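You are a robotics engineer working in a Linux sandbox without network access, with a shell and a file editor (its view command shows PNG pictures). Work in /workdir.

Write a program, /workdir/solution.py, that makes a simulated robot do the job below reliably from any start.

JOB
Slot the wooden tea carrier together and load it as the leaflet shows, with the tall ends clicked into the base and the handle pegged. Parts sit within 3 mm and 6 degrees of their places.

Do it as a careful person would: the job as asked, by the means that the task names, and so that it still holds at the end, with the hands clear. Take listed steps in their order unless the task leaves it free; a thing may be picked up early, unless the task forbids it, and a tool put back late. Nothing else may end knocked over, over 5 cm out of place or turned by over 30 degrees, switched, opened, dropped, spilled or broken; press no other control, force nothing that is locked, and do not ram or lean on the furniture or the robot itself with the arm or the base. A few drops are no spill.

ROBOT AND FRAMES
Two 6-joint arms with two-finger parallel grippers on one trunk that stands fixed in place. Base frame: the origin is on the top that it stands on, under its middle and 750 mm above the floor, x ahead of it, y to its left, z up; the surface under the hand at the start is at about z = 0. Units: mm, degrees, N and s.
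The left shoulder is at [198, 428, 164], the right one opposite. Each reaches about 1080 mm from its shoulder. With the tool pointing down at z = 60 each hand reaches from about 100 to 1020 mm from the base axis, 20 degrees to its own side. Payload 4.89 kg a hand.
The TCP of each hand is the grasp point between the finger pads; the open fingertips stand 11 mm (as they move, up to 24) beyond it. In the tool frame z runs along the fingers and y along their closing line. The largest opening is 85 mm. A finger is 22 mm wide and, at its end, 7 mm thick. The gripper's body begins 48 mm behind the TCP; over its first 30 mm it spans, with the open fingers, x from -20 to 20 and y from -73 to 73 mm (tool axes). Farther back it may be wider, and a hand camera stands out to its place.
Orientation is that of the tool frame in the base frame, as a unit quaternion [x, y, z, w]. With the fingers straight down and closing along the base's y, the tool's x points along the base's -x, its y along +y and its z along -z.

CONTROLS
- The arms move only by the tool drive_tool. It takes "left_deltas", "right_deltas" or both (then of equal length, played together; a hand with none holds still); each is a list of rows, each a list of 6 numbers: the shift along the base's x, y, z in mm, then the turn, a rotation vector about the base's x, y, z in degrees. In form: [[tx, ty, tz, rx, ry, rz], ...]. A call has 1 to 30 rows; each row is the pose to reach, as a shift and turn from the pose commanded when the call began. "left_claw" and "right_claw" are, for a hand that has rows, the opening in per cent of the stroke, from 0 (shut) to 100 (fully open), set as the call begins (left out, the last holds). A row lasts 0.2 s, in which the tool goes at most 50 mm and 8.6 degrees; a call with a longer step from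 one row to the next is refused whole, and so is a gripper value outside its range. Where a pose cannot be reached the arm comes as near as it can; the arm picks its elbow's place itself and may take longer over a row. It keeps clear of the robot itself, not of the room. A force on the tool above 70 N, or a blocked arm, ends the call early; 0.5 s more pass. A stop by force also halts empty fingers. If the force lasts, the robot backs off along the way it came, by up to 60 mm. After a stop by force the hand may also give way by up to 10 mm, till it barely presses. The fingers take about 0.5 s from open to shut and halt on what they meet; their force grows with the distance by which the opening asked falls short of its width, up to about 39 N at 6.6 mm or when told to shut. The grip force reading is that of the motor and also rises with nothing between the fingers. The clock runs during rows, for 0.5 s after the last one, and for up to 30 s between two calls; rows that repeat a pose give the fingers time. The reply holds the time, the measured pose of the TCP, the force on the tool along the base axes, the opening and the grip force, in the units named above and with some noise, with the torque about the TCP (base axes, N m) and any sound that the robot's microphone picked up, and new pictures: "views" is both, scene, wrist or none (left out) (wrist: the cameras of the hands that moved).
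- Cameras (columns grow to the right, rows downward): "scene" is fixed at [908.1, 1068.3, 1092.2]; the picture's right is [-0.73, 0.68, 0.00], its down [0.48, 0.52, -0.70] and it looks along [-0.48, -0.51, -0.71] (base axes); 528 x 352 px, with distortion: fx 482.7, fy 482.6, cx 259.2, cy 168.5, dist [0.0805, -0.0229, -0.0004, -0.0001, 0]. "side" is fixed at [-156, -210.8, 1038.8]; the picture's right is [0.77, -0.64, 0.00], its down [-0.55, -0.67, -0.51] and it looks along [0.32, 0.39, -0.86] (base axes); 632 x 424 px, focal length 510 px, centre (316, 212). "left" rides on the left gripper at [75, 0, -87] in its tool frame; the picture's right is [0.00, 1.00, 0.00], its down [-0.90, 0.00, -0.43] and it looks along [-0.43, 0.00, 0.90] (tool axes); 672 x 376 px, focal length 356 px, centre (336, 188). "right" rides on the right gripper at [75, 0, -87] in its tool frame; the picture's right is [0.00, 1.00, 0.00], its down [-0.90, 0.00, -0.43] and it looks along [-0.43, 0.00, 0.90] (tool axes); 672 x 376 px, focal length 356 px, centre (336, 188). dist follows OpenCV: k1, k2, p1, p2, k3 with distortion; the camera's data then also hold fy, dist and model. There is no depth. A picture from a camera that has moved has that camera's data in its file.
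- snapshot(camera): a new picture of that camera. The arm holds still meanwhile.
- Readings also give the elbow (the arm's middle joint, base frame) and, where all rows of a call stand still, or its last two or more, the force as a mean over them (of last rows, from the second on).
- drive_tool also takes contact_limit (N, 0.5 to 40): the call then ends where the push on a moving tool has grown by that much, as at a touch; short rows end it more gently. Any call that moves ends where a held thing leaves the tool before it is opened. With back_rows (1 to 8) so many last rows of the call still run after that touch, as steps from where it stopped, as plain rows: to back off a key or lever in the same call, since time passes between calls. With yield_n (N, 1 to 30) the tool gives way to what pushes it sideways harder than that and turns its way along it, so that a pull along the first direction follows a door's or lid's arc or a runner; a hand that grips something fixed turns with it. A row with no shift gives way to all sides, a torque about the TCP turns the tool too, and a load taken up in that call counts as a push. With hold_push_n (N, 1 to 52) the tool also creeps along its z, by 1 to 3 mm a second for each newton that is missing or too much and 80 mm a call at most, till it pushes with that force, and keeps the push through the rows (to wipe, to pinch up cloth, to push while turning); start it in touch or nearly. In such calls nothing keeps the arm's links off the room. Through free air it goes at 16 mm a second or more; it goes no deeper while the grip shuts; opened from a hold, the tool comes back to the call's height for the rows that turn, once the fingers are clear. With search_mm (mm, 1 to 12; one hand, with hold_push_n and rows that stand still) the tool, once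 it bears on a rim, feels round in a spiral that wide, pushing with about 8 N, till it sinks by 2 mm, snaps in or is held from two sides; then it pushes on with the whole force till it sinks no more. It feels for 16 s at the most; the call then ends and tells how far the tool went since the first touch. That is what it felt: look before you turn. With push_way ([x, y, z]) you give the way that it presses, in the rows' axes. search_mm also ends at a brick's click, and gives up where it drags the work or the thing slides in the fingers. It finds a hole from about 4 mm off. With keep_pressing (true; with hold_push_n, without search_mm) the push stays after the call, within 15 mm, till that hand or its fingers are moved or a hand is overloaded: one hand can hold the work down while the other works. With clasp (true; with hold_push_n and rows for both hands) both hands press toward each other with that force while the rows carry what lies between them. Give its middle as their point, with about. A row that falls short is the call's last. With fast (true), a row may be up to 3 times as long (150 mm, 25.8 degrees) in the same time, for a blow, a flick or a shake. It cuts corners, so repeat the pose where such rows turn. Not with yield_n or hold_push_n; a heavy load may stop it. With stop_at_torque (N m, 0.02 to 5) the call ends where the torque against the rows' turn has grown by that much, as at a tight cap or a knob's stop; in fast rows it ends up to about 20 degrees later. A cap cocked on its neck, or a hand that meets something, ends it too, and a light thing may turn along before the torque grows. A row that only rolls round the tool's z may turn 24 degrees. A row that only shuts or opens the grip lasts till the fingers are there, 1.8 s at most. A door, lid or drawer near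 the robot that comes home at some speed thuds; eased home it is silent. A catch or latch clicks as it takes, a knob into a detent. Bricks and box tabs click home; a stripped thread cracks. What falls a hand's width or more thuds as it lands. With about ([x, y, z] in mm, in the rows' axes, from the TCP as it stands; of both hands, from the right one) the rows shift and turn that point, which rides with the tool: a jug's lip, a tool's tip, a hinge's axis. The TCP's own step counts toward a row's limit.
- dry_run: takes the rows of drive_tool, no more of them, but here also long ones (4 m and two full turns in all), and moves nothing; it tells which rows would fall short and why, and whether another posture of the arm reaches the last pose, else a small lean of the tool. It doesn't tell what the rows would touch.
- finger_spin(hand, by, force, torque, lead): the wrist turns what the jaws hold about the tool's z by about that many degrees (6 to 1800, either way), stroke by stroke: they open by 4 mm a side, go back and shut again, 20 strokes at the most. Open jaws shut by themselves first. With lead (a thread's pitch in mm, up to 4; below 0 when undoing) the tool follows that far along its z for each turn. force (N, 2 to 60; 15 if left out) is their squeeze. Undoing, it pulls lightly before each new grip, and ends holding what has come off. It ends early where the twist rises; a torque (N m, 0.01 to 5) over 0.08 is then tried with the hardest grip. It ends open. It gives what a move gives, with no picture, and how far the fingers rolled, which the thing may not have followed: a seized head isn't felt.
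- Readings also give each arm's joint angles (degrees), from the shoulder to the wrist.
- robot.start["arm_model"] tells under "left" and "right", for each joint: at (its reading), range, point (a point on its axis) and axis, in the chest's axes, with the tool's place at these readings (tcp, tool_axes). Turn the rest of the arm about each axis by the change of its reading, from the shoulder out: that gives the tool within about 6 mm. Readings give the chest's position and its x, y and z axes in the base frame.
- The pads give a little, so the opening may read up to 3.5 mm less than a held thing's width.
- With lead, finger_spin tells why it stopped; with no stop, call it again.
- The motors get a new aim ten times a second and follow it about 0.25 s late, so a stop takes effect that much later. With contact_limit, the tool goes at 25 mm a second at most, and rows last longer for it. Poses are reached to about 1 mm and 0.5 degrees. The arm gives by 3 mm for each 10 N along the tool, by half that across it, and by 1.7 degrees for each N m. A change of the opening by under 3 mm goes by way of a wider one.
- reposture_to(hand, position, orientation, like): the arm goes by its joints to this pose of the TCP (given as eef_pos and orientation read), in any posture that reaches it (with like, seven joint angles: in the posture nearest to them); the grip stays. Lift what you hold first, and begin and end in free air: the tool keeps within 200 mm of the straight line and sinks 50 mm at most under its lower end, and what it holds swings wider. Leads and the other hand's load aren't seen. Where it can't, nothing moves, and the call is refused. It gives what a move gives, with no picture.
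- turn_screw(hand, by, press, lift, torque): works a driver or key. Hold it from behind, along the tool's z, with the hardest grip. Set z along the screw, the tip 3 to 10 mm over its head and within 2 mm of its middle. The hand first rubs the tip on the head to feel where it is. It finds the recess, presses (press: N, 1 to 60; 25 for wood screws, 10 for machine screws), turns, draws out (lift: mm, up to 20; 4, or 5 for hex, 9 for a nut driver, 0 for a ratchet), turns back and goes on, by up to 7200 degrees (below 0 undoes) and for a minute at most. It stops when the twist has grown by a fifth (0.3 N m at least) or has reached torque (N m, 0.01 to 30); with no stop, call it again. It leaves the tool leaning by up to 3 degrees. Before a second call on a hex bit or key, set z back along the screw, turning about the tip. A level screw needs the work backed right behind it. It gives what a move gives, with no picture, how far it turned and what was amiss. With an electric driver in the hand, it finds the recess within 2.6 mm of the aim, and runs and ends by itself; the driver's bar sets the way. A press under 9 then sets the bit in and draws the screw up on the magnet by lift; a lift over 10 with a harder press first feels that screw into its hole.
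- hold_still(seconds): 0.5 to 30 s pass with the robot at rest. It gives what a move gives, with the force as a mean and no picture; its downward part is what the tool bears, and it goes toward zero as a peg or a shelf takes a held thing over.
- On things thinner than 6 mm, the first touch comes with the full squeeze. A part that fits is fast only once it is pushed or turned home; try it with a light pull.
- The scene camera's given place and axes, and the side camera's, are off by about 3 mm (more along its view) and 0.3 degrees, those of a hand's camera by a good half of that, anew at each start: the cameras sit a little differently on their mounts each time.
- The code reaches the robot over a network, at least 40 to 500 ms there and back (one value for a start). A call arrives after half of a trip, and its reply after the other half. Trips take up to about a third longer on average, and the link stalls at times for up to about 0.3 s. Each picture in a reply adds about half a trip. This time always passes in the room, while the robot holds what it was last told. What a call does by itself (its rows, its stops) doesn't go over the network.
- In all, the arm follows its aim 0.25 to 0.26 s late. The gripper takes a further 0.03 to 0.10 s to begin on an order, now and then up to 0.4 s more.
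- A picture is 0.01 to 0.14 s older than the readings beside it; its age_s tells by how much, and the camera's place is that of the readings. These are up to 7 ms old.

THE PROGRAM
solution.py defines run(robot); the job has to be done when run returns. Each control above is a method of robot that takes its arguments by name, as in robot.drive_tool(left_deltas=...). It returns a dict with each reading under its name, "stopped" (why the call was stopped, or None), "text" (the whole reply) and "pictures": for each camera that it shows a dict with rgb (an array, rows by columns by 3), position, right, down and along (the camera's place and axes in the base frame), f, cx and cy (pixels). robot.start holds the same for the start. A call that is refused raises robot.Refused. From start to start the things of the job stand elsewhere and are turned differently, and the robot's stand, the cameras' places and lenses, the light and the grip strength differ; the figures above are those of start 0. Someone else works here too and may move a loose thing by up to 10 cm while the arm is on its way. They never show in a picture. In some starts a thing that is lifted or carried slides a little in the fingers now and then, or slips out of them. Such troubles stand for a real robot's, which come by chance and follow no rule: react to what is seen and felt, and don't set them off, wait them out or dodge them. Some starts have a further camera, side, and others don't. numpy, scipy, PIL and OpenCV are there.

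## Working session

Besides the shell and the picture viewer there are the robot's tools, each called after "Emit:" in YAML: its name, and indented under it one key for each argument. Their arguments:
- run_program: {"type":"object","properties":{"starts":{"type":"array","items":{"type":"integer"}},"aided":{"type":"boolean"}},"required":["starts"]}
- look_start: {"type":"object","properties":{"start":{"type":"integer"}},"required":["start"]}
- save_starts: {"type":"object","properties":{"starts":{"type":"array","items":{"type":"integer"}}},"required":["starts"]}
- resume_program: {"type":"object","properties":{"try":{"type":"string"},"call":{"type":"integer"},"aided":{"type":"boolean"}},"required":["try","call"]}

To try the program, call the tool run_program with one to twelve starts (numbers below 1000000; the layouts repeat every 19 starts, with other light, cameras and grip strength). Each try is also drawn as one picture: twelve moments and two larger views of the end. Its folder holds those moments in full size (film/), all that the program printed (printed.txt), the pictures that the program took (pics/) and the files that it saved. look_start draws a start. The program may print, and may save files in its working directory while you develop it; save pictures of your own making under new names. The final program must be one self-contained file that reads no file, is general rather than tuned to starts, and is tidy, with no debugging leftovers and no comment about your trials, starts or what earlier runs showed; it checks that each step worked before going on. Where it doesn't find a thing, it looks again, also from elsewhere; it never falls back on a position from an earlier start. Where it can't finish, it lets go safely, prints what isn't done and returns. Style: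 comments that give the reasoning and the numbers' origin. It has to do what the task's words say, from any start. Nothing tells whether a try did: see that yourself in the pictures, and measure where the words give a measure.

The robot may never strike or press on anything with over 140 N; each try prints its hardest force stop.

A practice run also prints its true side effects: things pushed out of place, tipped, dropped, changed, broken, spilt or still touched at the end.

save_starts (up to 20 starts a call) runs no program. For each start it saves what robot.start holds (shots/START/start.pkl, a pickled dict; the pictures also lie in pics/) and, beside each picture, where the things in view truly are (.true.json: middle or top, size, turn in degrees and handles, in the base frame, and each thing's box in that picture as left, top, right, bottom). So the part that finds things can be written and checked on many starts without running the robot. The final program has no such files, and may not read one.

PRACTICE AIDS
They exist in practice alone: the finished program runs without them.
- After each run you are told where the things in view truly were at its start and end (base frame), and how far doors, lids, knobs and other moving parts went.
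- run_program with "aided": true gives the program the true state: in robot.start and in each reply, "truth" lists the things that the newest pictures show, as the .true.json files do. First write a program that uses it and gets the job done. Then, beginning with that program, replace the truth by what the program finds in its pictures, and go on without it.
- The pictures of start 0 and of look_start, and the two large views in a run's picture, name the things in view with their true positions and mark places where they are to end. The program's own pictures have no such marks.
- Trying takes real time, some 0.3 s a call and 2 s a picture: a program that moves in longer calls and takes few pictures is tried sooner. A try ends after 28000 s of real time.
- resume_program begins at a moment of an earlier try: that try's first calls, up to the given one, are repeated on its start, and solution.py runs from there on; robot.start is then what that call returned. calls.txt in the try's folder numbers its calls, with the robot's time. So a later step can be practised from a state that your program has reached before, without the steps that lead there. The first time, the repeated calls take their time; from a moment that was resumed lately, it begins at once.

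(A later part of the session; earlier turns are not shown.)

```bash
cd /workdir; sed -n 1,330p src/h_job.py
```

```text
# ---------------------------------------------------------------------------------------------
# The job
# ---------------------------------------------------------------------------------------------

CELL_X, CELL_Y = 76.0, 37.0  # the middles of the cells between the boards
BAR_LEVEL = GROOVE_FLOOR + WINDOW - 8  # the windows' sill
CARRIER_TOP = GROOVE_FLOOR + 134
FACES = 149 + END_GROOVE + 4, 149 - END_GROOVE + 4  # how far from home the bar meets the tall ends
BOARDS, CROCKERY = (TALL_END, CROSS, CENTRE, RAIL), (CUP, POT, CREAMER, LID)
ORDER = [TALL_END] * 2 + [CROSS] * 2 + [CENTRE] + [RAIL] * 2 + [BAR] + [PEG] * 2 + [CUP] * 4 + [POT, CREAMER, LID]
PUSH = {TALL_END: 16, CROSS: 8, CENTRE: 10, RAIL: 10, LID: 3}  # the catch takes at 9 N
PATIENCE = 10  # troubles in a row before the work is given up


def places_for(shape, carrier):
    """The places of a kind of part, as the leaflet shows them. Each way starts where the part
    is still some 10 mm clear of everything, for it to be measured there."""
    base = carrier[0]

    def host(kind):
        return next(thing for thing in carrier if thing.shape is kind)

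    def from_above(on, at, *heights, **options):
        return Place(on, at, [moved(at, height * Z) for height in heights], **options)

    def past_bar(on, at, height, last=6):
        """A 55 mm thing would graze the bar, so it keeps 4 mm further out till it is below."""
        _, y, foot = (inv(base.pose) @ on.pose @ at)[:3, 3]
        out = 4 * np.sign(y) * on.pose[:3, :3].T @ base.pose[:3, 1]
        under = BAR_LEVEL - 4 - foot - height
        return Place(on, at, [moved(at, shift) for shift in (
            out + (CARRIER_TOP + 10 - foot) * Z, out + under * Z, (under - 3) * Z, last * Z)])

    far = 1 if base.pose[0, 1] > 0 else -1  # the side of the carrier away from the robot
    if shape in (TALL_END, CROSS):
        groove = END_GROOVE if shape is TALL_END else CROSS_GROOVE
        return [from_above(base, pose(x, 0, GROOVE_FLOOR, 90), 24, 15) for x in (-groove, groove)]
    if shape is CENTRE:  # it has 2 mm of room at either end between the tall ends
        return [from_above(base, pose(0, 0, BASE_TOP), CARRIER_TOP + 12 - BASE_TOP, 46)]
    if shape is RAIL:
        return [from_above(base, pose(0, y, BASE_TOP), 56, 46) for y in (-RAIL_NOTCH, RAIL_NOTCH)]
    if shape is BAR:  # from either end, 1 mm above the sills
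        at = pose(0, 0, BAR_LEVEL)
        return [Place(base, at, [moved(at, (FACES[0] + 15) * end * X + Z)], drop=1) for end in (-1, 1)]
    if shape is PEG:  # once half its shaft is in, it drops home by itself
        return [from_above(host(BAR), pose(x, 0, 14 - PEG_SHAFT), 46, cost=cost, drop=drop)
                for x in (-PEG_HOLE, PEG_HOLE) for cost, drop in ((0, 0), (15, 11))]
    if shape is CUP:
        return [past_bar(base, pose(x, y, BASE_TOP), 68) for x in (-CELL_X, CELL_X) for y in (-CELL_Y, CELL_Y)]
    if shape is POT:
        return [past_bar(base, pose(0, far * CELL_Y, BASE_TOP), 58)]
    if shape is CREAMER:  # the spout points outward
        return [past_bar(base, pose(0, -far * CELL_Y, BASE_TOP, -90 * far), 42)]
    return [past_bar(host(POT), pose(z=58 - 6.5), 10, 11)]  # the lid's plug sinks 6.5 mm into the pot


class Hands:
    """The single moves: taking a thing up, fitting it into its place, and letting it go."""

    def __init__(self, rig, eyes):
        self.rig, self.eyes = rig, eyes
        self.watchers = []  # the arms whose cameras are on the joint that is being made

    def arrive(self, arm, runs_of, group):
        """Takes the hand to the start of its runs, and finds the things that they lead to."""
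        self.rig.travel(arm, runs_of()[0].poses[0], runs_of())
        if group and not self.eyes.locate(arm, group):
            self.rig.travel(arm, runs_of()[0].poses[0], runs_of())

    def grasp(self, plan, runs_of):
        """Shuts the fingers on a thing, after a last look from just above it. Returns the thing's
        pose in the tool frame."""
        rig, arm, thing, grip = self.rig, plan.arm, plan.thing, plan.grip
        rig.open(arm, grip.come)
        self.arrive(arm, runs_of, thing.group)
        tips = apply(plan.grasp, hand_balls(round(grip.come))[:, :3])[:, 2].min()
        above = apply(thing.pose, thing.shape.balls[:, :3])[:, 2].max() + 18 - tips
        rig.line(arm, moved(plan.grasp, max(arm.tool[2, 3] - plan.grasp[2, 3], above) * Z),
                 moved(plan.grasp, above * Z))
        views = [self.eyes.look(arm)]
        if not self.eyes.confirm(thing.group, views, 3):
            raise Missing(thing.group)
        if len(thing.group) > 1:  # it has some play in its rack or its place
            fit(views, [Body([thing], [1, 1, 0, 0, 0, 1] if thing.shape.round else [0.3, 0.3, 0, 1, 0, 0.2])],
                rig.things)
        rig.settle(arm, moved(plan.grasp, above * Z), within=0.8)
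        if rig.feel(arm, moved(arm.aim, -above * Z), 5):
            raise Trouble(f"the fingers met something on their way to the {thing.name}")
        rig.drive(arm, [arm.aim], 0)
        if abs(arm.gap - grip.width) > 4:
            gap = arm.gap
            rig.open(arm, grip.come)
            raise Trouble(f"the fingers shut to {gap:.0f} mm on the {thing.name}, not to {grip.width:.0f}")
        # The pads centre the thing and square it to themselves; the rest stays as it was seen.
        return twist(untwist(inv(arm.tool) @ plan.grasp) * (1, 0, 1, 0, 1, 0)) @ inv(grip.tool)

    def take(self, plan):
        rig, arm, thing = self.rig, plan.arm, plan.thing
        arm.grip, arm.held = self.grasp(plan, lambda: plan.taking(rig.things)), thing
        thing.leave()
        rig.line(arm, moved(arm.aim, 20 * Z), speed=12)
        rig.line(arm, lifted(arm.aim, arm.gap, arm.load))

    def watch(self, plan, from_above=False):
        """A list with the other hand's picture of the held part and its joint. The holding hand's
        own camera lies in the plane in which a part can slide between the pads, and sees little
        of that."""
        arm, thing = plan.arm, plan.thing
        points = np.vstack([apply(thing.pose, thing.shape.box), apply(plan.goal, thing.shape.middle)])
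        if thing.shape is PEG:  # only its shaft shows from the side
            points = apply(thing.pose, beads((0, 0, 12), (0, 0, -20), 8))
        if thing.shape is BAR:  # from its leading half to the tall end ahead
            ahead = (plan.goal[:3, 3] - plan.way()[0][:3, 3]) @ thing.pose[:3, 0]
            points = apply(thing.pose, [(x * np.sign(ahead), y, z) for x in (30, 230)
                                        for y in (-40, 40) for z in (-60, 20)])
        across = np.degrees(np.arctan2(arm.tool[1, 1], arm.tool[0, 1]))
        downs, headings = ((80, 70, 60, 45), (90, 270)) if from_above else ((35, 45, 55), (0, 180))
        views = self.eyes.view_of([self.rig.other(arm)], points, (280, 340, 400, 470), downs,
                                  across + np.array(headings), [thing], plan.putting())
        self.watchers = [arm] + [view.arm for view in views]
        return views

    def pictures(self):
        return [self.eyes.look(arm) for arm in self.watchers]

    def measure(self, plan, views, pushed=0):
        """Fits the held part and what it goes into together, to views of both; the first is the
        holding hand's. What the cameras and the arms' readings are off by then drops out. The
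        carrier may have been pushed lengthwise by so many mm."""
        things, arm, held, host = self.rig.things, plan.arm, plan.thing, plan.place.host
        mounts = mounts_for(views, arm)
        play = 1.5 if held.shape in CROCKERY else 0.15  # a round wall rocks between flat pads
        swing = 3 if len(views) > 1 or held.shape in BOARDS else 0.5
        slide = 3 if len(views) > 1 or held.shape is not PEG else 0.2  # dark between the pads
        part = Body([held], [slide, play, slide, play, swing, 0.15], arm.tool)
        bodies = [] if host is GROUND else [levelled([thing for thing in host.group if thing is not held])]
        if pushed:
            scan(views[1:] or views, bodies[0], things, [pushed, 4, 0, 0, 0, 2])
        if bodies:
            fit(views, bodies, things, mounts, (3, 2))
        if slide > 1:
            find_in_hand(views, part, things)
        fit(views, [*bodies, part], things, mounts, (3, 2, 1, 0.5))
        if host.shape in (BAR, POT):  # these lie loose in the carrier
            fit(views, [Body([host], [3, 1 if host.shape is BAR else 3, 0.3, 0.1, 0.1, 0.3])], things)
        arm.grip = inv(arm.tool) @ held.pose

    def lower(self, plan):
        """Lowers the held part into its place by feel. Returns whether it got home."""
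        rig, arm, shape = self.rig, plan.arm, plan.thing.shape
        way, foot, clicks = plan.tools()[:-1], arm.grip[:3, 3], rig.clicks
        joint = shape in PUSH and plan.place.host is not GROUND

        def short():
            return plan.thing.pose[2, 3] - plan.goal[2, 3]

        if shape in (CENTRE, *CROCKERY) and len(way) > 1:
            rig.settle(arm, way[0], foot, 0.8)
        if any(rig.feel(arm, tool, 2.5) for tool in way[1:]):  # a harder touch turns it in the pads
            return False
        rig.settle(arm, way[-1], foot, 0.5)
        touched = rig.feel(arm, moved(arm.aim, -(short() + 8) * Z), 5 if joint else 2.5, 2)
        if not joint:
            return touched and short() < 8  # whatever else it could stand on is much higher
        search = {"search_mm": 3} if short() > 2.5 else {}
        rig.drive(arm, [arm.aim] * (2 if search else 5), hold_push_n=PUSH[shape], push_way=[0, 0, -1], **search)
        if shape is TALL_END and plan.place.host.shape is BASE:
            return rig.clicks > clicks
        if short() < 6:  # it may have slid in the pads instead of going in
            self.measure(plan, self.pictures())
        return short() < 3 and tilt_of(inv(plan.goal) @ plan.thing.pose) < (4 if shape is LID else 1.5)

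    def slide(self, plan):
        """Slides the bar through both windows in stages. A miss would push the light carrier
        along almost unfelt, so each stage is looked at, from the side and from above."""
        rig, arm, misses = self.rig, plan.arm, 0
        for _ in range(14):
            start, home = plan.tools()
            home = moved(home, plan.place.drop * Z)
            way = unit(home[:3, 3] - start[:3, 3])
            short = (home[:3, 3] - arm.tool[:3, 3]) @ way
            if short < 1.2 or misses > 3:
                return misses <= 3
            tip = apply(arm.grip, (149 * np.sign(plan.thing.pose[:3, 0] @ way), 0, 7))
            face = next((face for face in FACES if -9 < short - face < 6), None)
            if face:  # it has not gone in
                misses, stop = misses + 1, face + 12
            else:
                rig.settle(arm, moved(home, -short * way), tip)
                stops = FACES[0] - 15, 150, FACES[1] + 12, FACES[1] - 15
                stop = next((stop for stop in stops if stop < short - 8), 0)
            rig.feel(arm, moved(arm.aim, (short - stop) * way), 3, 1.5 if stop + 15 in FACES else 6)
            views = self.watch(plan, from_above=True) + self.watch(plan)
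            self.measure(plan, [self.eyes.look(arm)] + views, pushed=16)
        return False

    def peg(self, plan):
        """Tries for the hole in hops, first along the pads, where the peg may have slid. Rubbing
        about for it would drag the bar along."""
        rig, arm = self.rig, plan.arm
        start, home = plan.tools()
        along, height = unit(np.cross(home[:3, 1], Z)), start[2, 3] - home[2, 3]
        for a, b in ((0, 0), (3, 0), (-3, 0), (0, 2.2), (0, -2.2), (6, 0), (-6, 0)):
            above = moved(home, a * along + b * np.cross(Z, along) + height * Z)
            if not rig.feel(arm, above, 3):
                rig.settle(arm, above, arm.grip[:3, 3], 0.6)
                # 8 N let the tip's chamfer find the hole; the rest of the way is free.
                rig.feel(arm, moved(arm.aim, (PEG_SHAFT - 12 - height) * Z), 8, 2)
            short = arm.tool[2, 3] - home[2, 3]
            if short < PEG_SHAFT - 9:
                if not plan.place.drop:
                    rig.feel(arm, moved(arm.aim, -(short + 4) * Z), 4, 2)
                return True
            height = short + 4
            rig.line(arm, moved(arm.aim, 4 * Z))
        return False

    def back_out(self, plan):
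        """Takes the held part back along its way, by feel."""
        *way, home = plan.tools()
        for tool in way[::-1]:
            if norm(tool[:3, 3] - home[:3, 3]) > norm(plan.arm.tool[:3, 3] - home[:3, 3]) + 1:
                self.rig.feel(plan.arm, tool, 6, 8)

    def put(self, plan):
        """Takes the held part to the start of its way, measures it there and fits it, a few times
        if need be."""
        rig, arm, thing, host = self.rig, plan.arm, plan.thing, plan.place.host
        fitting = self.lower
        if host.group[0].shape is BASE:
            fitting = {BAR: self.slide, PEG: self.peg}.get(thing.shape, fitting)
        self.arrive(arm, plan.putting, [] if host is GROUND else host.group)
        for _ in range(3):
            rig.line(arm, plan.tools()[0], speed=20)
            views = self.watch(plan, from_above=True) if fitting == self.slide else []
            views += self.watch(plan)
            self.measure(plan, [self.eyes.look(arm)] + views)
            if rig.room_for(arm, plan.putting()) < rig.least_slack(arm):
                break
            if fitting(plan):
                thing.pose = plan.goal
                if host is not GROUND:
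                    thing.join(host)
                self.let_go(plan)
                return
            self.back_out(plan)
        raise Trouble(f"the {thing.name} does not go into its place as it is held")

    def let_go(self, plan):
        rig, arm = self.rig, plan.arm
        arm.held = None
        rig.open(arm, plan.grip.go)
        rig.line(arm, moved(arm.aim, 30 * Z), speed=10)
        rig.line(arm, lifted(arm.aim, arm.gap))

    def draw(self, plan, load):
        """Grasps a thing where it stands, and slides it to its goal along with the rest of the load."""
        rig, arm = self.rig, plan.arm
        hold = self.grasp(plan, plan.putting)
        start, target = arm.tool, plan.goal @ inv(hold)
        target[2, 3] = start[2, 3]
        if not rig.feel(arm, target @ inv(start) @ arm.aim, 12, 3):  # the carrier slides at under 6 N
            rig.settle(arm, target, hold[:3, 3])
        change = arm.tool @ inv(start)
        for thing in load:
            thing.pose = change @ thing.pose
        levelled(plan.thing.group)
        self.let_go(plan)

    def centre(self, plan):
        """Slides a piece of crockery to the middle of its place. It shifts as the pads shut on it,
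        so it is watched meanwhile."""
        rig, arm, thing = self.rig, plan.arm, plan.thing
        arm.grip, arm.held = self.grasp(plan, plan.putting), thing
        try:
            self.watch(plan)
            for _ in range(3):
                self.measure(plan, self.pictures())
                off = inv(thing.pose) @ plan.goal
                turn = yaw_of(off) if thing.shape is CREAMER else 0
                if norm(off[:2, 3]) < 0.7 and abs(turn) < 1.5:
                    break
                target = moved(thing.pose @ pose(yaw=turn), (plan.goal - thing.pose)[:3, 3] * (1, 1, 0))
                rig.feel(arm, target @ inv(thing.pose) @ arm.aim, 6, 2)
        finally:
            self.let_go(plan)

    def press(self, plan):
        """Presses a tall end back into its catch, with shut fingers on its top."""
        rig, arm = self.rig, plan.arm
        rig.drive(arm, [arm.aim], 0)
        self.arrive(arm, plan.putting, plan.thing.group)
        rig.line(arm, moved(plan.grasp, 8 * Z))
        if rig.feel(arm, moved(arm.aim, -14 * Z), 4, 2):
            rig.drive(arm, [arm.aim] * 5, hold_push_n=12, push_way=[0, 0, -1])
        rig.line(arm, lifted(arm.aim, 0))

    def peg_top(self, plan):
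        """How far the top of a peg is above its proper height, as the shut fingers feel it."""
        rig, arm = self.rig, plan.arm
        tips = apply(arm.aim, [(x, 0, fingertip(0)) for x in (-9, 9)])
        lowest = tips[tips[:, 2] < tips[:, 2].min() + 2].mean(0)
        tool = moved(arm.aim, apply(plan.goal, (0, 0, 50)) - lowest)
        rig.drive(arm, [arm.aim], 0)
        rig.line(arm, moved(tool, (arm.aim[2, 3] - tool[2, 3]) * Z))
        rig.feel(arm, moved(tool, -8 * Z), 3, 2)
        height = arm.tool[2, 3] - tool[2, 3]
        rig.line(arm, lifted(arm.aim, 0))
        return height

    def rise(self):
        """After a trouble, takes both hands straight up into free air, by feel."""
        for arm in self.rig.arms:
            for _ in range(3):
                top = lifted(arm.tool, arm.gap, arm.load)
                if top[2, 3] < arm.tool[2, 3] + 8 or not self.rig.feel(arm, top, 8, 8):
                    break


class Job:
    """Works through the leaflet, and finds a way on after each trouble."""

    def __init__(self, robot):
        self.rig = Rig(robot)
        self.eyes, self.planner = Eyes(self.rig), Planner(self.rig)
        self.hands = Hands(self.rig, self.eyes)
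        self.plan, self.puts = None, 0  # the plan in hand, and the tries to put its thing down
        self.places = {}  # for each thing in the carrier, its place in the base's frame
```

```bash
cd /workdir; sed -n 330,600p src/h_job.py; cat dev/log.py; cat dev/k1.py
```

```text
        self.places = {}  # for each thing in the carrier, its place in the base's frame
        self.errors = {}  # for those that lie loose in it, how far off they were last seen
        self.mended = collections.Counter()  # how often each thing was pressed or set right
        self.lost = []    # groups of things that have to be found again
        self.inspected = False

    @property
    def carrier(self):
        return next((thing.group for thing in self.rig.things if thing.shape is BASE), [])

    @property
    def holder(self):
        return next((arm for arm in self.rig.arms if arm.held), None)

    def fitted(self, *shapes):
        return [thing for thing in self.carrier if thing.shape in shapes]

    def loose(self, shape):
        return [thing for thing in self.rig.things if thing.shape is shape and thing not in self.carrier]

    def to_do(self):
        """The parts that are not yet in the carrier, in the leaflet's order."""
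        shapes = list(ORDER)
        for thing in self.carrier[1:]:
            shapes.remove(thing.shape)
        return shapes

    def to_mend(self):
        """The things in the carrier that need a hand again, the least tried first. Which tall
        end has let go cannot be heard. Half the tolerance is left for the error of seeing."""
        ends = self.fitted(TALL_END)
        things = ends if self.rig.clicks < len(ends) else []
        things += [thing for thing, error in self.errors.items() if error > 0.55]
        return sorted((thing for thing in things if self.mended[thing] < 3), key=self.mended.__getitem__)

    def free_places(self, shape):
        return [place for place in places_for(shape, self.carrier)
                if all(norm((place.pose - thing.pose)[:3, 3]) > 25 for thing in self.fitted(shape))]

    # --- the steps ---

    def step(self):
        if self.lost:
            self.eyes.find_again(self.lost[0])
            self.lost.pop(0)
        elif self.holder:
            self.put_down()
        elif self.to_mend():
            self.mend(self.to_mend()[0])
        elif self.to_do():
            self.take_next()
        else:
            self.inspect()

    def shoulder_room(self):
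        """How far the tall ends' necks and the bar's tips are from the nearer arm's axis."""
        corners = [(a * x, b * y, 0) for x, y in ((114, 28), (149, 9)) for a in (-1, 1) for b in (-1, 1)]
        corners = apply(self.carrier[0].pose, corners)[:, :2]
        return min(norm(corners - arm.hub[:2]).min() for arm in self.rig.arms)

    def take_next(self):
        # A shoulder sweeps 222 mm wide at the carrier's height. The first tall end is a handle
        # by which the carrier can be drawn out of that.
        if len(self.carrier) == 2 and self.shoulder_room() < 222:
            if self.shift_carrier(lambda: self.shoulder_room() > 235):
                return
        shape = self.to_do()[0]

        def direct():
            return self.planner.choose(self.loose(shape), self.free_places(shape))

        plan = direct()
        for thing in self.loose(shape) if shape in (BAR, *CROCKERY) else ():  # these stand firm
            plan = plan or self.planner.relay(thing, self.free_places(shape))
        if plan:
            self.plan, self.puts = plan, 0
            self.hands.take(plan)
        elif not self.shift_carrier(direct):
            raise Trouble(f"no hand can bring the {shape.name} to its place")

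    def shift_carrier(self, good):
        """Draws the carrier to the nearest free pose that is `good`. Returns whether it could."""
        ends = [thing for thing in self.carrier if thing.shape is TALL_END]
        body = Body(self.carrier)
        start = body.frame
        others = KEEP_OUT + [thing for thing in self.rig.things if thing not in self.carrier]
        shifts = [(far * np.cos(a), far * np.sin(a), 0, yaw) for far in (0, 15, 30, 45, 70, 100)
                  for a in np.arange(12 if far else 1) * np.pi / 6 for yaw in (0, -12, 12, -25, 25)]
        for shift in sorted(shifts, key=lambda shift: norm(shift[:2]) + 3 * abs(shift[3]))[1:] if ends else ():
            way = sweep([start, start @ pose(*shift)])
            gaps = gaps_to(others, np.array([np.c_[apply(T, BASE.balls[:, :3]), BASE.balls[:, 3]] for T in way]))
            if gaps.min() < min(gaps[0], 12) - 0.5:
                continue
            body.place(way[-1])
            worth_it = good()
            body.place(start)
            for end in ends if worth_it else ():
                plan = self.planner.in_place(end, self.carrier[0], pose(*shift) @ self.places[end], grips_for(end))
                if plan:
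                    self.plan = plan
                    self.hands.draw(plan, self.carrier)
                    self.eyes.locate(plan.arm, self.carrier)
                    print("The carrier is drawn to where the arms have room.")
                    return True
        return False

    def put_down(self):
        """Takes the held thing to its place. If that fails twice as it is held, it goes back
        to its rack or to the table, to be taken anew."""
        arm, planner = self.holder, self.planner
        if self.puts:
            thing, plan = arm.held, None
            homes = self.free_places(thing.shape) if self.puts < 2 else []
            for places in filter(None, (homes, planner.slots(thing), planner.spots(thing))):
                plan = plan or planner.best_put(arm, thing, self.plan.grip, places)[1]
            if plan is None:
                raise Trouble(f"there is no room to put the {thing.name} down")
            self.plan = plan
        self.puts += 1
        self.hands.put(self.plan)
        if self.plan.thing in self.carrier:
            self.check(self.plan)

    def mend(self, thing):
        """Presses a tall end home again, or slides a loose thing to the middle of its place."""
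        self.mended[thing] += 1
        grips = touches() if thing.shape is TALL_END else grips_for(thing)
        self.plan = self.planner.in_place(thing, self.carrier[0], self.places[thing], grips)
        if self.plan and thing.shape is TALL_END:
            self.hands.press(self.plan)
        elif self.plan and thing.shape is BAR:
            self.hands.draw(self.plan, [thing, *self.riders(thing)])
            self.review(thing, [self.eyes.look(self.plan.arm)])
        elif self.plan:
            self.hands.centre(self.plan)
            self.review(thing, self.hands.pictures())

    # --- the checks ---

    def riders(self, thing):
        """What moves along with a thing in the carrier."""
        return self.fitted({BAR: PEG, POT: LID, LID: POT}.get(thing.shape))

    def check(self, plan):
        """Makes sure that the part just let go sits in its place. The boards were seen in their
        joints while they were held, and cannot leave them."""
        thing, host = plan.thing, plan.place.host
        self.places[thing] = self.places.get(host, HERE) @ plan.place.at @ plan.turn_out
        if thing.shape is PEG:
            height = self.hands.peg_top(plan)
            if abs(height) > 4:
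                thing.leave()
                raise Missing([thing], f"the peg's top is felt {height:+.0f} mm off its height")
            self.review(host, self.hands.pictures())
        elif thing.shape not in BOARDS:
            self.review(thing, self.hands.pictures())
        print(f"The {thing.name} is in its place.")

    def error_of(self, thing, views):
        """How far a thing that lies loose in the carrier is off its place, as a share of the 3 mm
        and 6 degrees allowed; None if the views do not show it near there."""
        things, base = self.rig.things, self.carrier[0]
        fit(views, [levelled(self.carrier)], things, mounts_for(views, views[0].arm), (3, 2, 1, 0.5))
        goal, spout = base.pose @ self.places[thing], thing.shape is CREAMER
        body = Body([thing], [3, 3, 0.3, 0.1, 0.1, 5 if spout else 0.3], riders=self.riders(thing))
        body.place(goal)
        scan(views, body, things, [8, 2 if thing.shape is BAR else 8, 0, 0, 0, 20 * spout])
        fit(views, [body], things)
        off = inv(goal) @ thing.pose
        if support(views, [thing], things) > PRESENT:
            return max(norm(off[:3, 3]) / 3, abs(yaw_of(off)) / 6)
        body.place(goal)
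        return None

    def review(self, thing, views):
        """Notes how well a loose thing sits. Bad news has to be borne out by a second view."""
        error = self.error_of(thing, views)
        for downs in ((75, 85, 60), (50, 40, 60)):
            if error is None or error > 0.55 and len(views) < 2:
                views = views + self.eyes.close_view([thing], downs)
                error = self.error_of(thing, views)
        self.errors[thing] = error
        if error is None:
            del self.errors[thing]
            thing.leave()
            raise Missing([thing], f"the {thing.name} is not seen in its place")

    def inspect(self):
        """Looks the loaded carrier over from both its sides."""
        across = yaw_of(self.carrier[0].pose) + 90
        views = [view for turn in (0, 180)
                 for view in self.eyes.close_view(self.carrier, (62, 72, 52), [across + turn])]
        if not self.eyes.confirm(self.carrier, views[:1]):
            raise Missing(self.carrier)
        for thing in self.fitted(BAR, CUP, CREAMER, LID):  # the lid hides the pot, and tells for it
            self.review(thing, views)
        self.inspected = True

    # --- the whole ---

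    def work(self):
        self.eyes.survey()
        troubles, least_left, shaken = 0, len(ORDER), False
        while self.to_do() or self.to_mend() or not self.inspected:
            try:
                if shaken:
                    self.hands.rise()
                shaken = False
                self.step()
            except Trouble as trouble:
                print(f"Trouble: {trouble}.")
                troubles, shaken = troubles + 1, True
                if troubles > PATIENCE:
                    raise
                if isinstance(trouble, Missing):
                    self.lost.append(trouble.group)
                elif self.plan and not self.lost:
                    tool = self.plan.tools()[-1] if self.holder else self.plan.grasp
                    self.planner.shunned.append((self.plan.arm, tool))
            if len(self.to_do()) < least_left:
                troubles, least_left = 0, len(self.to_do())

    def finish(self):
        """Puts down what is still held, takes the hands clear and tells what is not done."""
        for _ in range(4):
            try:
                self.hands.rise()
                if self.holder:
                    self.puts = 2
                    self.put_down()
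                break
            except Trouble as trouble:
                print(f"Trouble: {trouble}.")
        left = [f"{shape.name} not in its place" for shape in self.to_do()]
        left += [f"{thing.name} off its place" for thing, error in self.errors.items() if error > 1]
        if self.rig.clicks < len(self.fitted(TALL_END)):
            left.append("a tall end not clicked in")
        if not left and not self.inspected:
            left.append("the last look at the carrier")
        print("Not done: " + ", ".join(left) + "." if left else "The carrier is assembled and loaded.")


def run(robot):
    job = Job(robot)
    try:
        job.work()
    except Trouble as trouble:
        print(f"Giving up: {trouble}.")
    finally:
        job.finish()


# ---- development log (not part of the final program) ----
import pickle, time, base64, zlib, io, traceback, builtins
np.set_printoptions(precision=1, suppress=True, linewidth=200)
LOG = None
def log(*a):
    global LOG
    LOG = LOG or open('log.txt', 'a')
    builtins.print(*a, file=LOG, flush=True)
def print(*a):
    log('>>', *a)
    if 'is in its place' not in a[0] and SAID.get(a[0][:40], 0) < 2: builtins.print(f'#{Counting.it.n}', a[0][:110])
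    SAID[a[0][:40]] = SAID.get(a[0][:40], 0) + 1
SAID = {}
def pp(T): return np.r_[T[:3,3],Rotation.from_matrix(T[:3,:3]).as_euler('ZYX',degrees=True)].round(1)
class Counting:
    def __init__(s, robot, n=0): s.r, s.n, s.start, s.Refused, s.seen = robot, n, robot.start, robot.Refused, {}; Counting.it = s; s.t0 = time.time(); s.truths = {}
    def __getattr__(s, name):
        f = getattr(s.r, name)
        def call(**k):
            out = f(**k); s.n += 1; s.last = out
            if name != 'snapshot':
                a = 'left' if 'left_deltas' in k else 'right'
                extra = [l for l in out['text'].splitlines() if ':' not in l[:24] or l.startswith(('heard', 'stopped', 'note'))]
                log(f'   #{s.n} t{out["time_s"]:.0f}', a[0], len(k[a + '_deltas']), {q: v for q, v in k.items() if 'deltas' not in q} or '', np.array(out[a + '_eef_pos']), 'F', np.array(out[a + '_force']), 'gap', out[a + '_finger_gap'], *extra)
            else:
                log(f'   #{s.n} snap', k['camera'])
                if out.get('truth'): s.truths[s.n] = out['truth']; pickle.dump(out['truth'], open(f'truth_{s.n}.pkl', 'wb'))
            return out
        return call
def _named():
    g = {k: v for k, v in globals().items() if isinstance(v, (type, Shape, Thing)) and getattr(v, '__module__', None) == Thing.__module__}
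    return g
def save_state(job):
    ids = {id(v): k for k, v in _named().items()}; ids[id(job.rig.robot)] = 'ROBOT'
    class P(pickle.Pickler):
        def persistent_id(s, o): return ids.get(id(o))
    pics = {k: {q: v for q, v in p.items() if q != 'rgb'} for k, p in job.rig.robot.start['pictures'].items()}
    with open(f'state_{job.rig.robot.n}.pkl', 'wb') as f: P(f).dump((job, pics))
def load_state(robot, data):
    g = dict(_named(), ROBOT=robot)
    class U(pickle.Unpickler):
        def persistent_load(s, k): return g[k]
    job, pics = U(io.BytesIO(data)).load()
    robot.start = dict(robot.start, pictures={k: dict(p, rgb=np.zeros((376, 672, 3), np.uint8)) for k, p in pics.items()})
    return job
def shot(view, members, things, name, s=2):
    im = cv2.resize(view.rgb[:, :, ::-1], None, fx=s, fy=s, interpolation=cv2.INTER_CUBIC)
    P, _, _ = edges_in(view, list(members), things)
    for p in (view.project(P) + .5) * s - .5: cv2.circle(im, tuple(np.round(p * 8).astype(int)), 6, (0, 255, 0), -1, cv2.LINE_AA, 3)
    cv2.imwrite(name + '.jpg', im[::-1, ::-1])
def wrapped(cls, name):
    def deco(g):
        f = getattr(cls, name); setattr(cls, name, lambda *a, **k: g(f, *a, **k))
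    return deco
@wrapped(Job, 'step')
def _(f, s):
    Counting.it.job = s; save_state(s); log(f'== step at #{s.rig.robot.n} real {time.time() - s.rig.robot.t0:.0f}s cpu {time.process_time():.0f}s'); return f(s)
@wrapped(Hands, 'grasp')
def _(f, s, plan, r):
    log('GRASP', plan.thing.name, pp(plan.thing.pose), plan.arm.name, 'grip', pp(plan.grip.tool), 'to', plan.place.host.name, pp(plan.place.at), 'drop', plan.place.drop)
    h = f(s, plan, r); log(' grasped at', pp(plan.thing.pose), 'hold off', untwist(h @ plan.grip.tool)); return h
def dump(name, obj):
    ids = {id(v): k for k, v in _named().items()}; ids[id(Counting.it)] = 'ROBOT'
    class P(pickle.Pickler):
        def persistent_id(s, o): return ids.get(id(o))
    with open(name + '.pkl', 'wb') as f: P(f).dump(obj)
View.__getstate__ = lambda s: {k: v for k, v in s.__dict__.items() if k not in ('rgb', 'light', 'field')}
@wrapped(Eyes, 'look')
def _(f, s, arm):
    v = f(s, arm); v.call = s.rig.robot.n; v.position = np.array(s.rig.robot.last['pictures'][arm.name]['position']); return v
def truth_line(thing, views):
    "true offset of a thing from the base, beside the believed one"
    ts = [t for v in views for t in Counting.it.truths.get(v.call, ())]
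    base = [t for t in ts if t['name'] == 'grooved base']; b = [t for t in Counting.it.job.rig.things if t.shape is BASE][0]
    ts = [t for t in ts if thing.name.split()[-1] in t['name'].split()[1:] and norm(np.array(t['centre']) - thing.middle) < 30]
    if not ts or not base: return ''
    t = min(ts, key=lambda t: norm(np.array(t['centre']) - thing.middle))
    R = pose(yaw=yaw_of(b.pose))[:3, :3]
    true = R.T @ (np.array(t['centre']) - base[-1]['centre']); mine = R.T @ (thing.middle - b.middle)
    return f"TRUE {true} tilt {t['tilt']} yaw {wrap(t['yaw'] - base[-1]['yaw'], 180):.0f} mine-true {mine - true} tilt {tilt_of(thing.pose):.1f}"
@wrapped(Hands, 'measure')
def _(f, s, plan, views, **k):
    dump(f'm{s.rig.robot.n}', (s, plan, views, k))
    g, h = plan.arm.grip, plan.place.host.pose; f(s, plan, views, **k); T = s.rig.things
    log(f' measured m{s.rig.robot.n}', plan.thing.name, len(views), 'slip', untwist(plan.arm.grip @ inv(g)), 'host', untwist(inv(h) @ plan.place.host.pose)[[0, 1, 2, 5]], 'sup', np.array([100 * support([v], [plan.thing], T) for v in views]).astype(int), 'goal', pp(inv(plan.goal) @ plan.thing.pose), truth_line(plan.thing, views))
    for k, v in enumerate(views): shot(v, plan.place.host.group + [plan.thing], T, f'm{s.rig.robot.n}_{k}')
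for _name in ('lower', 'slide', 'peg'):
    @wrapped(Hands, _name)
    def _(f, s, plan, _name=_name):
        ok = f(s, plan); log(' ', _name, ok, pp(inv(plan.goal) @ plan.thing.pose)); return ok
@wrapped(Hands, 'peg_top')
def _(f, s, plan):
    h = f(s, plan); log(' peg top', round(h, 1)); return h
@wrapped(Job, 'error_of')
def _(f, s, thing, views):
    dump(f'c{s.rig.robot.n}_{thing.name[:3]}', (s, thing, views))
    e = f(s, thing, views)
    log(f' error c{s.rig.robot.n}', thing.name, len(views), None if e is None else round(e, 2), pp(inv(s.carrier[0].pose @ s.places[thing]) @ thing.pose)[:4], 'sup', round(support(views, [thing], s.rig.things), 2), truth_line(thing, views))
    for k, v in enumerate(views): shot(v, s.carrier, s.rig.things, f'c{s.rig.robot.n}_{k}')
    return e
@wrapped(Job, 'mend')
def _(f, s, thing):
    print(f'mend {thing.name} {s.errors.get(thing, 0):.2f}'); f(s, thing)
@wrapped(Eyes, 'confirm')
def _(f, s, group, views, *a):
    b = group[0].pose; ok = f(s, group, views, *a)
    log(' confirm', group[0].name, ok, untwist(inv(b) @ group[0].pose)[[0, 1, 5]], round(support(views, group, s.rig.things), 2)); return ok
@wrapped(Eyes, 'survey')
def _(f, s):
    f(s)
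    for t in s.rig.things:
        if t is t.group[0]: log(' found', t.name, pp(t.pose))
    for a in s.rig.arms: log(' eye', a.name, untwist(a.eye), round(a.level, 1))
_run = run
def run(robot):
    if 'BLOB' in globals():
        robot = Counting(robot, CALL); job = load_state(robot, zlib.decompress(base64.b64decode(BLOB))); job.rig.read(robot.start)
        job.eyes.survey = lambda: None
        globals()['Job'] = lambda robot: job
    else:
        robot = Counting(robot)
    try: _run(robot)
    finally: log(f'== end at #{robot.n} real {time.time() - robot.t0:.0f}s cpu {time.process_time():.0f}s')
"whole job on the kinematic stand-in, with seeing and feeling left out"
import warnings; warnings.simplefilter('ignore')
exec(open('/workdir/dev/vt.py').read()); exec(open('/workdir/dev/fake.py').read())
def look(s,arm):
    s.robot.pics+=1
    return Sight(arm,s.rig.other(arm),arm.tool,arm.q,s.robot.start['pictures'][arm.name])
Eyes.look=look; Eyes.confirm=lambda *a,**k: True
def fit(*a,**k): pass
def support(*a,**k): return 1
Hands.measure=lambda *a,**k: None
def lower(s,plan): s.rig.clicks+=plan.thing.shape is TALL_END; s.rig.line(plan.arm,plan.putting()[0].poses[-1]); return True
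Hands.lower=lower; Hands.slide=lambda s,p: lower(s,p); Hands.peg=lambda s,p: lower(s,p); Hands.peg_top=lambda *a: 0
Job.inspect=lambda s: setattr(s,"inspected",True); Job.error_of=lambda *a: 0
_grasp=Hands.grasp
def grasp(s,plan,r):
    s.rig.robot.width=plan.grip.width
    lean=np.degrees(np.arccos(-plan.grasp[2,2]))
    out.append(f'{plan.thing.name[:3]}:{plan.arm.name[0]}'+(f'{lean:.0f}' if lean>1 else '')+('>T' if plan.place.host is GROUND else '')+(f'>{pp(inv(plan.thing.pose)@plan.place.pose)[[0,1,3]].round()}' if plan.thing.group[0].shape is BASE else ''))
    return _grasp(s,plan,r)
Hands.grasp=grasp
_watch=Hands.watch
def watch(s,plan,**a):
    v=_watch(s,plan,**a)
    if v and a: out.append('(T%s)'%(inv(plan.thing.pose)@v[0].camera)[:3,3].round())
    if not v: out.append('(noview%s)'%('T' if a else ''))
    return v
Hands.watch=watch
def survey(s):
    s.rig.things=layout(n)
    for a in s.rig.arms: s.rig.line(a,moved(a.tool,(420-a.tool[2,3])*Z))
Eyes.survey=survey
_print=print
def print(*a,**k):
    if not a[0].startswith('The'): out.append('<<'+a[0]+'>>')
PATIENCE=3
if __name__=='__main__':
  for n in map(int,sys.argv[1:]):
    rb=KinRobot(n); out=[]; t0=time.time(); run(rb)
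    _print(n,f'{time.time()-t0:.0f}s calls {rb.calls} rows {rb.rows} pics {rb.pics}',' '.join(out),flush=True)
```

```bash
cd /workdir; ls dev; cat dev/off.py dev/ed.py dev/fake.py dev/vt.py | head -220; du -sh runs; df -h /workdir | tail -1
```

```text
## 22 Dec 13:10
src: a_geometry b_arms c_motion d_vision e_find f_eyes g_plan h_job. Survey+calibrate works on real sim (run 011, state_41.pkl). shots/N/found.pkl = found layout (dev/vt.py layout(n)); dev/p1.py = offline plan check.
dev/state.py: Counting, save_state, load_state, shot; ./blob.sh runs/X CALL -> dev/blob.py (BLOB, CALL) for resume.
Offline infeasible so far: creamer turn (1,15), bar corridor (8,13), lying peg (8), near-base things (8 creamer,10 lid,11 bar+peg,13 peg,17 pot)
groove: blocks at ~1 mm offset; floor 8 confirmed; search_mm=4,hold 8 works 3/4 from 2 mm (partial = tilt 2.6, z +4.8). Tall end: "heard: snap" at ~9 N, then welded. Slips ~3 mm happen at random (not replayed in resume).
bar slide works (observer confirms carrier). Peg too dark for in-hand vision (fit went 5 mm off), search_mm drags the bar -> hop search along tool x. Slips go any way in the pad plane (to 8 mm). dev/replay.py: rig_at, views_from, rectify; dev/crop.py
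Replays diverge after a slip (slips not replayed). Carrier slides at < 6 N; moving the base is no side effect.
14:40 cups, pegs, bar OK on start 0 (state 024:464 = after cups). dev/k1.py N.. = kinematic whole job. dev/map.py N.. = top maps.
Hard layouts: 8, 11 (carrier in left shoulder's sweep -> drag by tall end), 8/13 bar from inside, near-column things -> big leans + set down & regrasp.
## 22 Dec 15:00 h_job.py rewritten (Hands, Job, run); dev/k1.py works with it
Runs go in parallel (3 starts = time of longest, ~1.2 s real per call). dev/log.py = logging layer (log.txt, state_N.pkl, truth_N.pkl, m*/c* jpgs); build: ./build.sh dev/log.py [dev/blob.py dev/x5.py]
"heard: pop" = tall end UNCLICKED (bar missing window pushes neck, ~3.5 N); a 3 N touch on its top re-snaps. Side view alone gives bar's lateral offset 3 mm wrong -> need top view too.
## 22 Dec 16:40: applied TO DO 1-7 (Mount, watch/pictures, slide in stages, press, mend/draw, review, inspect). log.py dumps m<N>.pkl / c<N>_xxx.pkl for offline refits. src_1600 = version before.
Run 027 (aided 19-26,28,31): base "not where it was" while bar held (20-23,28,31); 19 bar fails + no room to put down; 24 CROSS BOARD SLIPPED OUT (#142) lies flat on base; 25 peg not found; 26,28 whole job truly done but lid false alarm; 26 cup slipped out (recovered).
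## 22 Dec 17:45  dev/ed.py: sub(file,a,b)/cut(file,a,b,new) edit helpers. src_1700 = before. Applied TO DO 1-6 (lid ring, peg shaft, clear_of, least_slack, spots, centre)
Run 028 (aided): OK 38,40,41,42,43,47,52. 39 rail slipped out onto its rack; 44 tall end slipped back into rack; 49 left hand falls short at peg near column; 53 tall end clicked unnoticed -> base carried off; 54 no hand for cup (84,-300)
base.py
blob.py
crop.py
e1.py
e2.py
e3.py
e4.py
e5.py
ed.py
fake.py
g1.py
k1.py
lg.sh
lidz.py
log.py
map.py
ms.sh
off.py
p1.py
replay.py
s1.py
s2.py
sheet.py
show.py
state.py
t1.py
t2.py
t3.py
tr.py
truth.py
util.py
vt.py
x1.py
x2.py
x3.py
x4.py
x5.py
"offline access to logged states and dumps: job=state(run,call); obj=undump(run,name)"
import warnings; warnings.simplefilter('ignore')
import os; os.environ['OMP_NUM_THREADS']='1'
exec(open('/workdir/dev/vt.py').read())
import io, re
def _un(run, name):
    n=int(run.split('start')[1]); rb=FakeRobot(n%19)
    g={k:v for k,v in globals().items() if isinstance(v,(type,Shape,Thing))}; g['ROBOT']=rb
    class U(pickle.Unpickler):
        def persistent_load(s,k): return g[k]
    return U(open(f'/workdir/runs/{run}/{name}.pkl','rb')).load()
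def state(run, call): return _un(run,f'state_{call}')[0]
_pics={}
def revive(run, v):
    if run not in _pics: _pics[run]={f[:-5]+'.png':np.array((lambda p:p.get('camera',p))(json.load(open(f)))['position']) for f in glob.glob(f'/workdir/runs/{run}/pics/*.json') if '.true' not in f}
    c=[f for f,p in _pics[run].items() if norm(p-v.position)<0.3]
    f=min(c,key=lambda f:abs(int(f.split('/')[-1].split('_')[0])-v.call))
    v.rgb=cv2.imread(f)[:,:,::-1].copy(); v.light=LINEAR[v.rgb]; v.field=edge_field(v.rgb); v.file=f
def undump(run, name):
    o=_un(run,name)
    for v in o[2]: revive(run,v)
    return o
def truth_at(run, call): return load(f'/workdir/runs/{run}/truth_{call}.pkl')
def views_of(run, first=0, last=10**6, rig=None):
    "the hand pictures of a run as Views (arm gaps open), by call number"
    n=int(run.split('start')[1]); rb=FakeRobot(n%19); rig=rig or Rig(rb); views={}
    for a in rig.arms: a.tool=moved(a.tool,(420-a.tool[2,3])*Z); a.q=a.solve(a.tool)[0]
    for f in sorted(glob.glob(f'/workdir/runs/{run}/pics/*.png')):
        k=int(f.split('/')[-1].split('_')[0])
        if k==0 or k>last: continue
        arm=[a for a in rig.arms if a.name in f.split('/')[-1]][0]
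        p=dict(rb.start['pictures'][arm.name]); p.update(pic_of(f))
        arm.tool=camera_pose(p)@inv(arm.lens); arm.q=arm.solve(arm.tool)[0]
        if k>=first: views[k]=View(arm,rig.other(arm),p)
    return rig,views
import sys
def sub(f, a, b, n=1):
    p='/workdir/src/'+f if not f.startswith('/') else f; s=open(p).read()
    assert s.count(a)>=1, (f,'missing',a[:60])
    assert n!=1 or s.count(a)==1, (f,'not unique',a[:60])
    open(p,'w').write(s.replace(a,b))
def cut(f, a, b, new):
    "replace from a up to (not including) b"
    p='/workdir/src/'+f if not f.startswith('/') else f; s=open(p).read()
    assert s.count(a)==1, (f,'start',s.count(a),a[:60])
    i=s.index(a); j=s.index(b,i+1) if b else len(s)
    open(p,'w').write(s[:i]+new+s[j:])
class KinRobot:
    "kinematic stand-in: rows are reached exactly; pictures are blank"
    class Refused(Exception): pass
    def __init__(s,n):
        s.start=load(f'/workdir/shots/{n}/start.pkl'); s.rig=Rig(s); s.state=dict(s.start); s.n=s.calls=0; s.rows=0; s.pics=0
    def drive_tool(s,**k):
        s.calls+=1
        for a in s.rig.arms:
            rows=k.get(a.name+'_deltas')
            if rows:
                R=np.array([[0]*6]+rows); d=np.array([delta(twist(p),twist(q)) for p,q in zip(R,R[1:])])
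                assert len(rows)<=30 and norm(d[:,:3]).max()<=50 and norm(d[:,3:]).max()<=8.6,(len(rows),norm(d[:,:3]).max(),norm(d[:,3:]).max())
                s.rows+=len(rows)
                T=twist(np.array(rows[-1])); T[:3,:3]=T[:3,:3]@a.aim[:3,:3]; T[:3,3]+=a.aim[:3,3]; a.aim=T
                q=a.solve(T)[0]; assert not np.isnan(q[0]),T
                s.state[a.name+'_eef_pos']=T[:3,3].tolist(); s.state[a.name+'_orientation']=Rotation.from_matrix(T[:3,:3]).as_quat(); s.state[a.name+'_joint angles']=np.insert(q,2,0)
                if a.name+'_claw' in k: s.state[a.name+'_finger_gap']=k[a.name+'_claw']*.85 or s.width
        return dict(s.state,stopped=None,text='')
    def snapshot(s,camera):
        s.pics+=1
        a=[a for a in s.rig.arms if a.name==camera][0]; C=a.aim@a.lens
        return dict(pictures={camera:dict(s.start['pictures'][camera],right=C[:3,0],down=C[:3,1],along=C[:3,2],position=C[:3,3])})
import sys, glob, pickle, time
src=''.join(open(f).read() for f in sorted(glob.glob('/workdir/src/*.py')))
exec(src)
np.set_printoptions(precision=2, suppress=True, linewidth=170)
def load(f): return pickle.load(open(f,'rb'))
class FakeRobot:
    def __init__(s,n=0): s.start=load(f'/workdir/shots/{n}/start.pkl')
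    class Refused(Exception): pass
def view_of(f, rig):
    d=load(f); rig.read(d['read']); p=d['pic']
    arm=min(rig.arms,key=lambda a:norm(a.tool[:3,3]-p['position']))
    arm.tool=moved(camera_pose(p)@inv(arm.lens),arm.level*Z)
    return View(arm,rig.other(arm),p)
SH={'grooved base':BASE,'tall end':TALL_END,'cross board':CROSS,'centre board':CENTRE,'side rail':RAIL,'handle bar':BAR,'locking peg':PEG,'flowered tea cup':CUP,'steel creamer':CREAMER,'blue sugar pot':POT,'blue pot lid':LID}
def draw(view, members, things=(), s=2, crop=None, gain=1.0):
    im=(255*(view.rgb[:,:,::-1]/255.)**(1/gain)).astype(np.uint8)
    im=cv2.resize(im,None,fx=s,fy=s,interpolation=cv2.INTER_CUBIC)
    P,T,E=edges_in(view,list(members),things)
    uv=(view.project(P)+.5)*s-.5
    for p in uv: cv2.circle(im,tuple(np.round(p*8).astype(int)),6,(0,255,0),-1,cv2.LINE_AA,3)
    if crop is not None and len(uv):
        a=np.maximum(uv.min(0)-crop*s,0).astype(int); b=(uv.max(0)+crop*s).astype(int); im=im[a[1]:b[1],a[0]:b[0]]
    return np.ascontiguousarray(im[::-1,::-1])
def sheet(ims,name,width=1600):
    rows=[];row=[];w=0
    for i in ims:
        if row and w+i.shape[1]>width: rows.append(row);row=[];w=0
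        row.append(i);w+=i.shape[1]+3
    rows.append(row)
    rows=[np.hstack([np.pad(i,((0,max(j.shape[0] for j in r)-i.shape[0]+3),(0,3),(0,0))) for i in r]) for r in rows]
    W=max(r.shape[1] for r in rows)
    cv2.imwrite(f'/workdir/v/{name}.png',np.vstack([np.pad(r,((0,0),(0,W-r.shape[1]),(0,0))) for r in rows]))
def pp(T): return np.r_[T[:3,3],Rotation.from_matrix(T[:3,:3]).as_euler('ZYX',degrees=True)]
exec(open('/workdir/dev/truth.py').read())
def pic_of(png):
    p=json.load(open(png[:-4]+'.json')); p=p.get('camera',p); p={k:np.array(v) if isinstance(v,list) else v for k,v in p.items()}
    p['rgb']=cv2.imread(png)[:,:,::-1].copy(); return p
def survey_of(n):
    d=sorted(glob.glob(f'/workdir/runs/007_start{n}')+glob.glob(f'/workdir/runs/010_start{n}'))[-1]
    rb=FakeRobot(n); rig=Rig(rb); views=[]
    for a in rig.arms: a.tool=moved(a.tool,(420-a.tool[2,3])*Z); a.q=a.solve(a.tool)[0]
    for f in sorted(glob.glob(d+'/pics/*.png')):
        if '/000_' in f: continue
        arm=[a for a in rig.arms if a.name in f.split('/')[-1]][0]
        p=dict(rb.start['pictures'][arm.name]); p.update(pic_of(f))
        arm.tool=camera_pose(p)@inv(arm.lens); arm.q=arm.solve(arm.tool)[0]
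        views.append(View(arm,rig.other(arm),p))
    return rig,views
def layout(n):
    "the things of a layout, from the survey's finds"
    KN={k.shape.name:k for k in KITS}; things=[]
    for name,T in load(f'/workdir/shots/{n}/found.pkl'):
        if name=='creamer': T=[t for t in kit_from_truth(truth_of(n)) if t.shape is CREAMER][0].pose
        things+=[Thing(LEAFLET,T)] if name=='leaflet' else KN[name].at(T)
    return things
1.9G	runs
/dev/vda        252G  3.3G   78G   5% /
```

```bash
cd /workdir; cat dev/map.py; python3 dev/map.py 8 10 13 16 17 11; ls runs | tail -30
```

```text
exec(open('/workdir/dev/vt.py').read())
def top_map(things,s=.42,title='',balls=()):
    W,H=int(1500*s),int(900*s); im=np.full((H,W,3),255,np.uint8)
    def P(p): p=np.atleast_2d(p); return np.c_[(850-p[:,1])*s,(720-p[:,0])*s].round().astype(np.int32)
    for t in things+[KEEP_OUT[2]]:
        for so in t.shape.solids[:1 if t.shape is MAST else 9]:
            cv2.polylines(im,[cv2.convexHull(P(apply(t.pose,so.corners)))],True,{TALL_END:(0,0,255),PEG:(0,0,255),BAR:(0,140,0),POT:(255,0,0),LID:(255,100,0),CREAMER:(255,0,255)}.get(t.shape,(0,0,0)))
        if t.shape is CREAMER: cv2.line(im,tuple(P(t.middle)[0]),tuple(P(apply(t.pose,(40,0,0)))[0]),(255,0,255))
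        if t.shape in (PEG,LID,POT): cv2.putText(im,t.name[:3],tuple(P(t.middle)[0]+(8,0)),0,.35,(0,0,0))
    for y in (-420,420):
        cv2.circle(im,tuple(P([60,y])[0]),int(77*s),(128,128,128),-1); cv2.circle(im,tuple(P([60,y])[0]),int(205*s),(200,200,200))
    for b in balls: cv2.circle(im,tuple(P(b)[0]),int(b[3]*s),(0,160,255))
    cv2.putText(im,title,(5,20),0,.7,(0,0,0)); cv2.rectangle(im,(0,0),(W-1,H-1),(0,0,0)); return im
if __name__=='__main__' and len(sys.argv)>1: sheet([top_map(layout(int(n)),title=n) for n in sys.argv[1:]],'a',1920)
021_start0
022_start0
023_start0
024_start0
025_start1
025_start2
025_start3
026_start3
027_start19
027_start20
027_start21
027_start22
027_start23
027_start24
027_start25
027_start26
027_start28
027_start31
028_start38
028_start39
028_start40
028_start41
028_start42
028_start43
028_start44
028_start47
028_start49
028_start52
028_start53
028_start54
```

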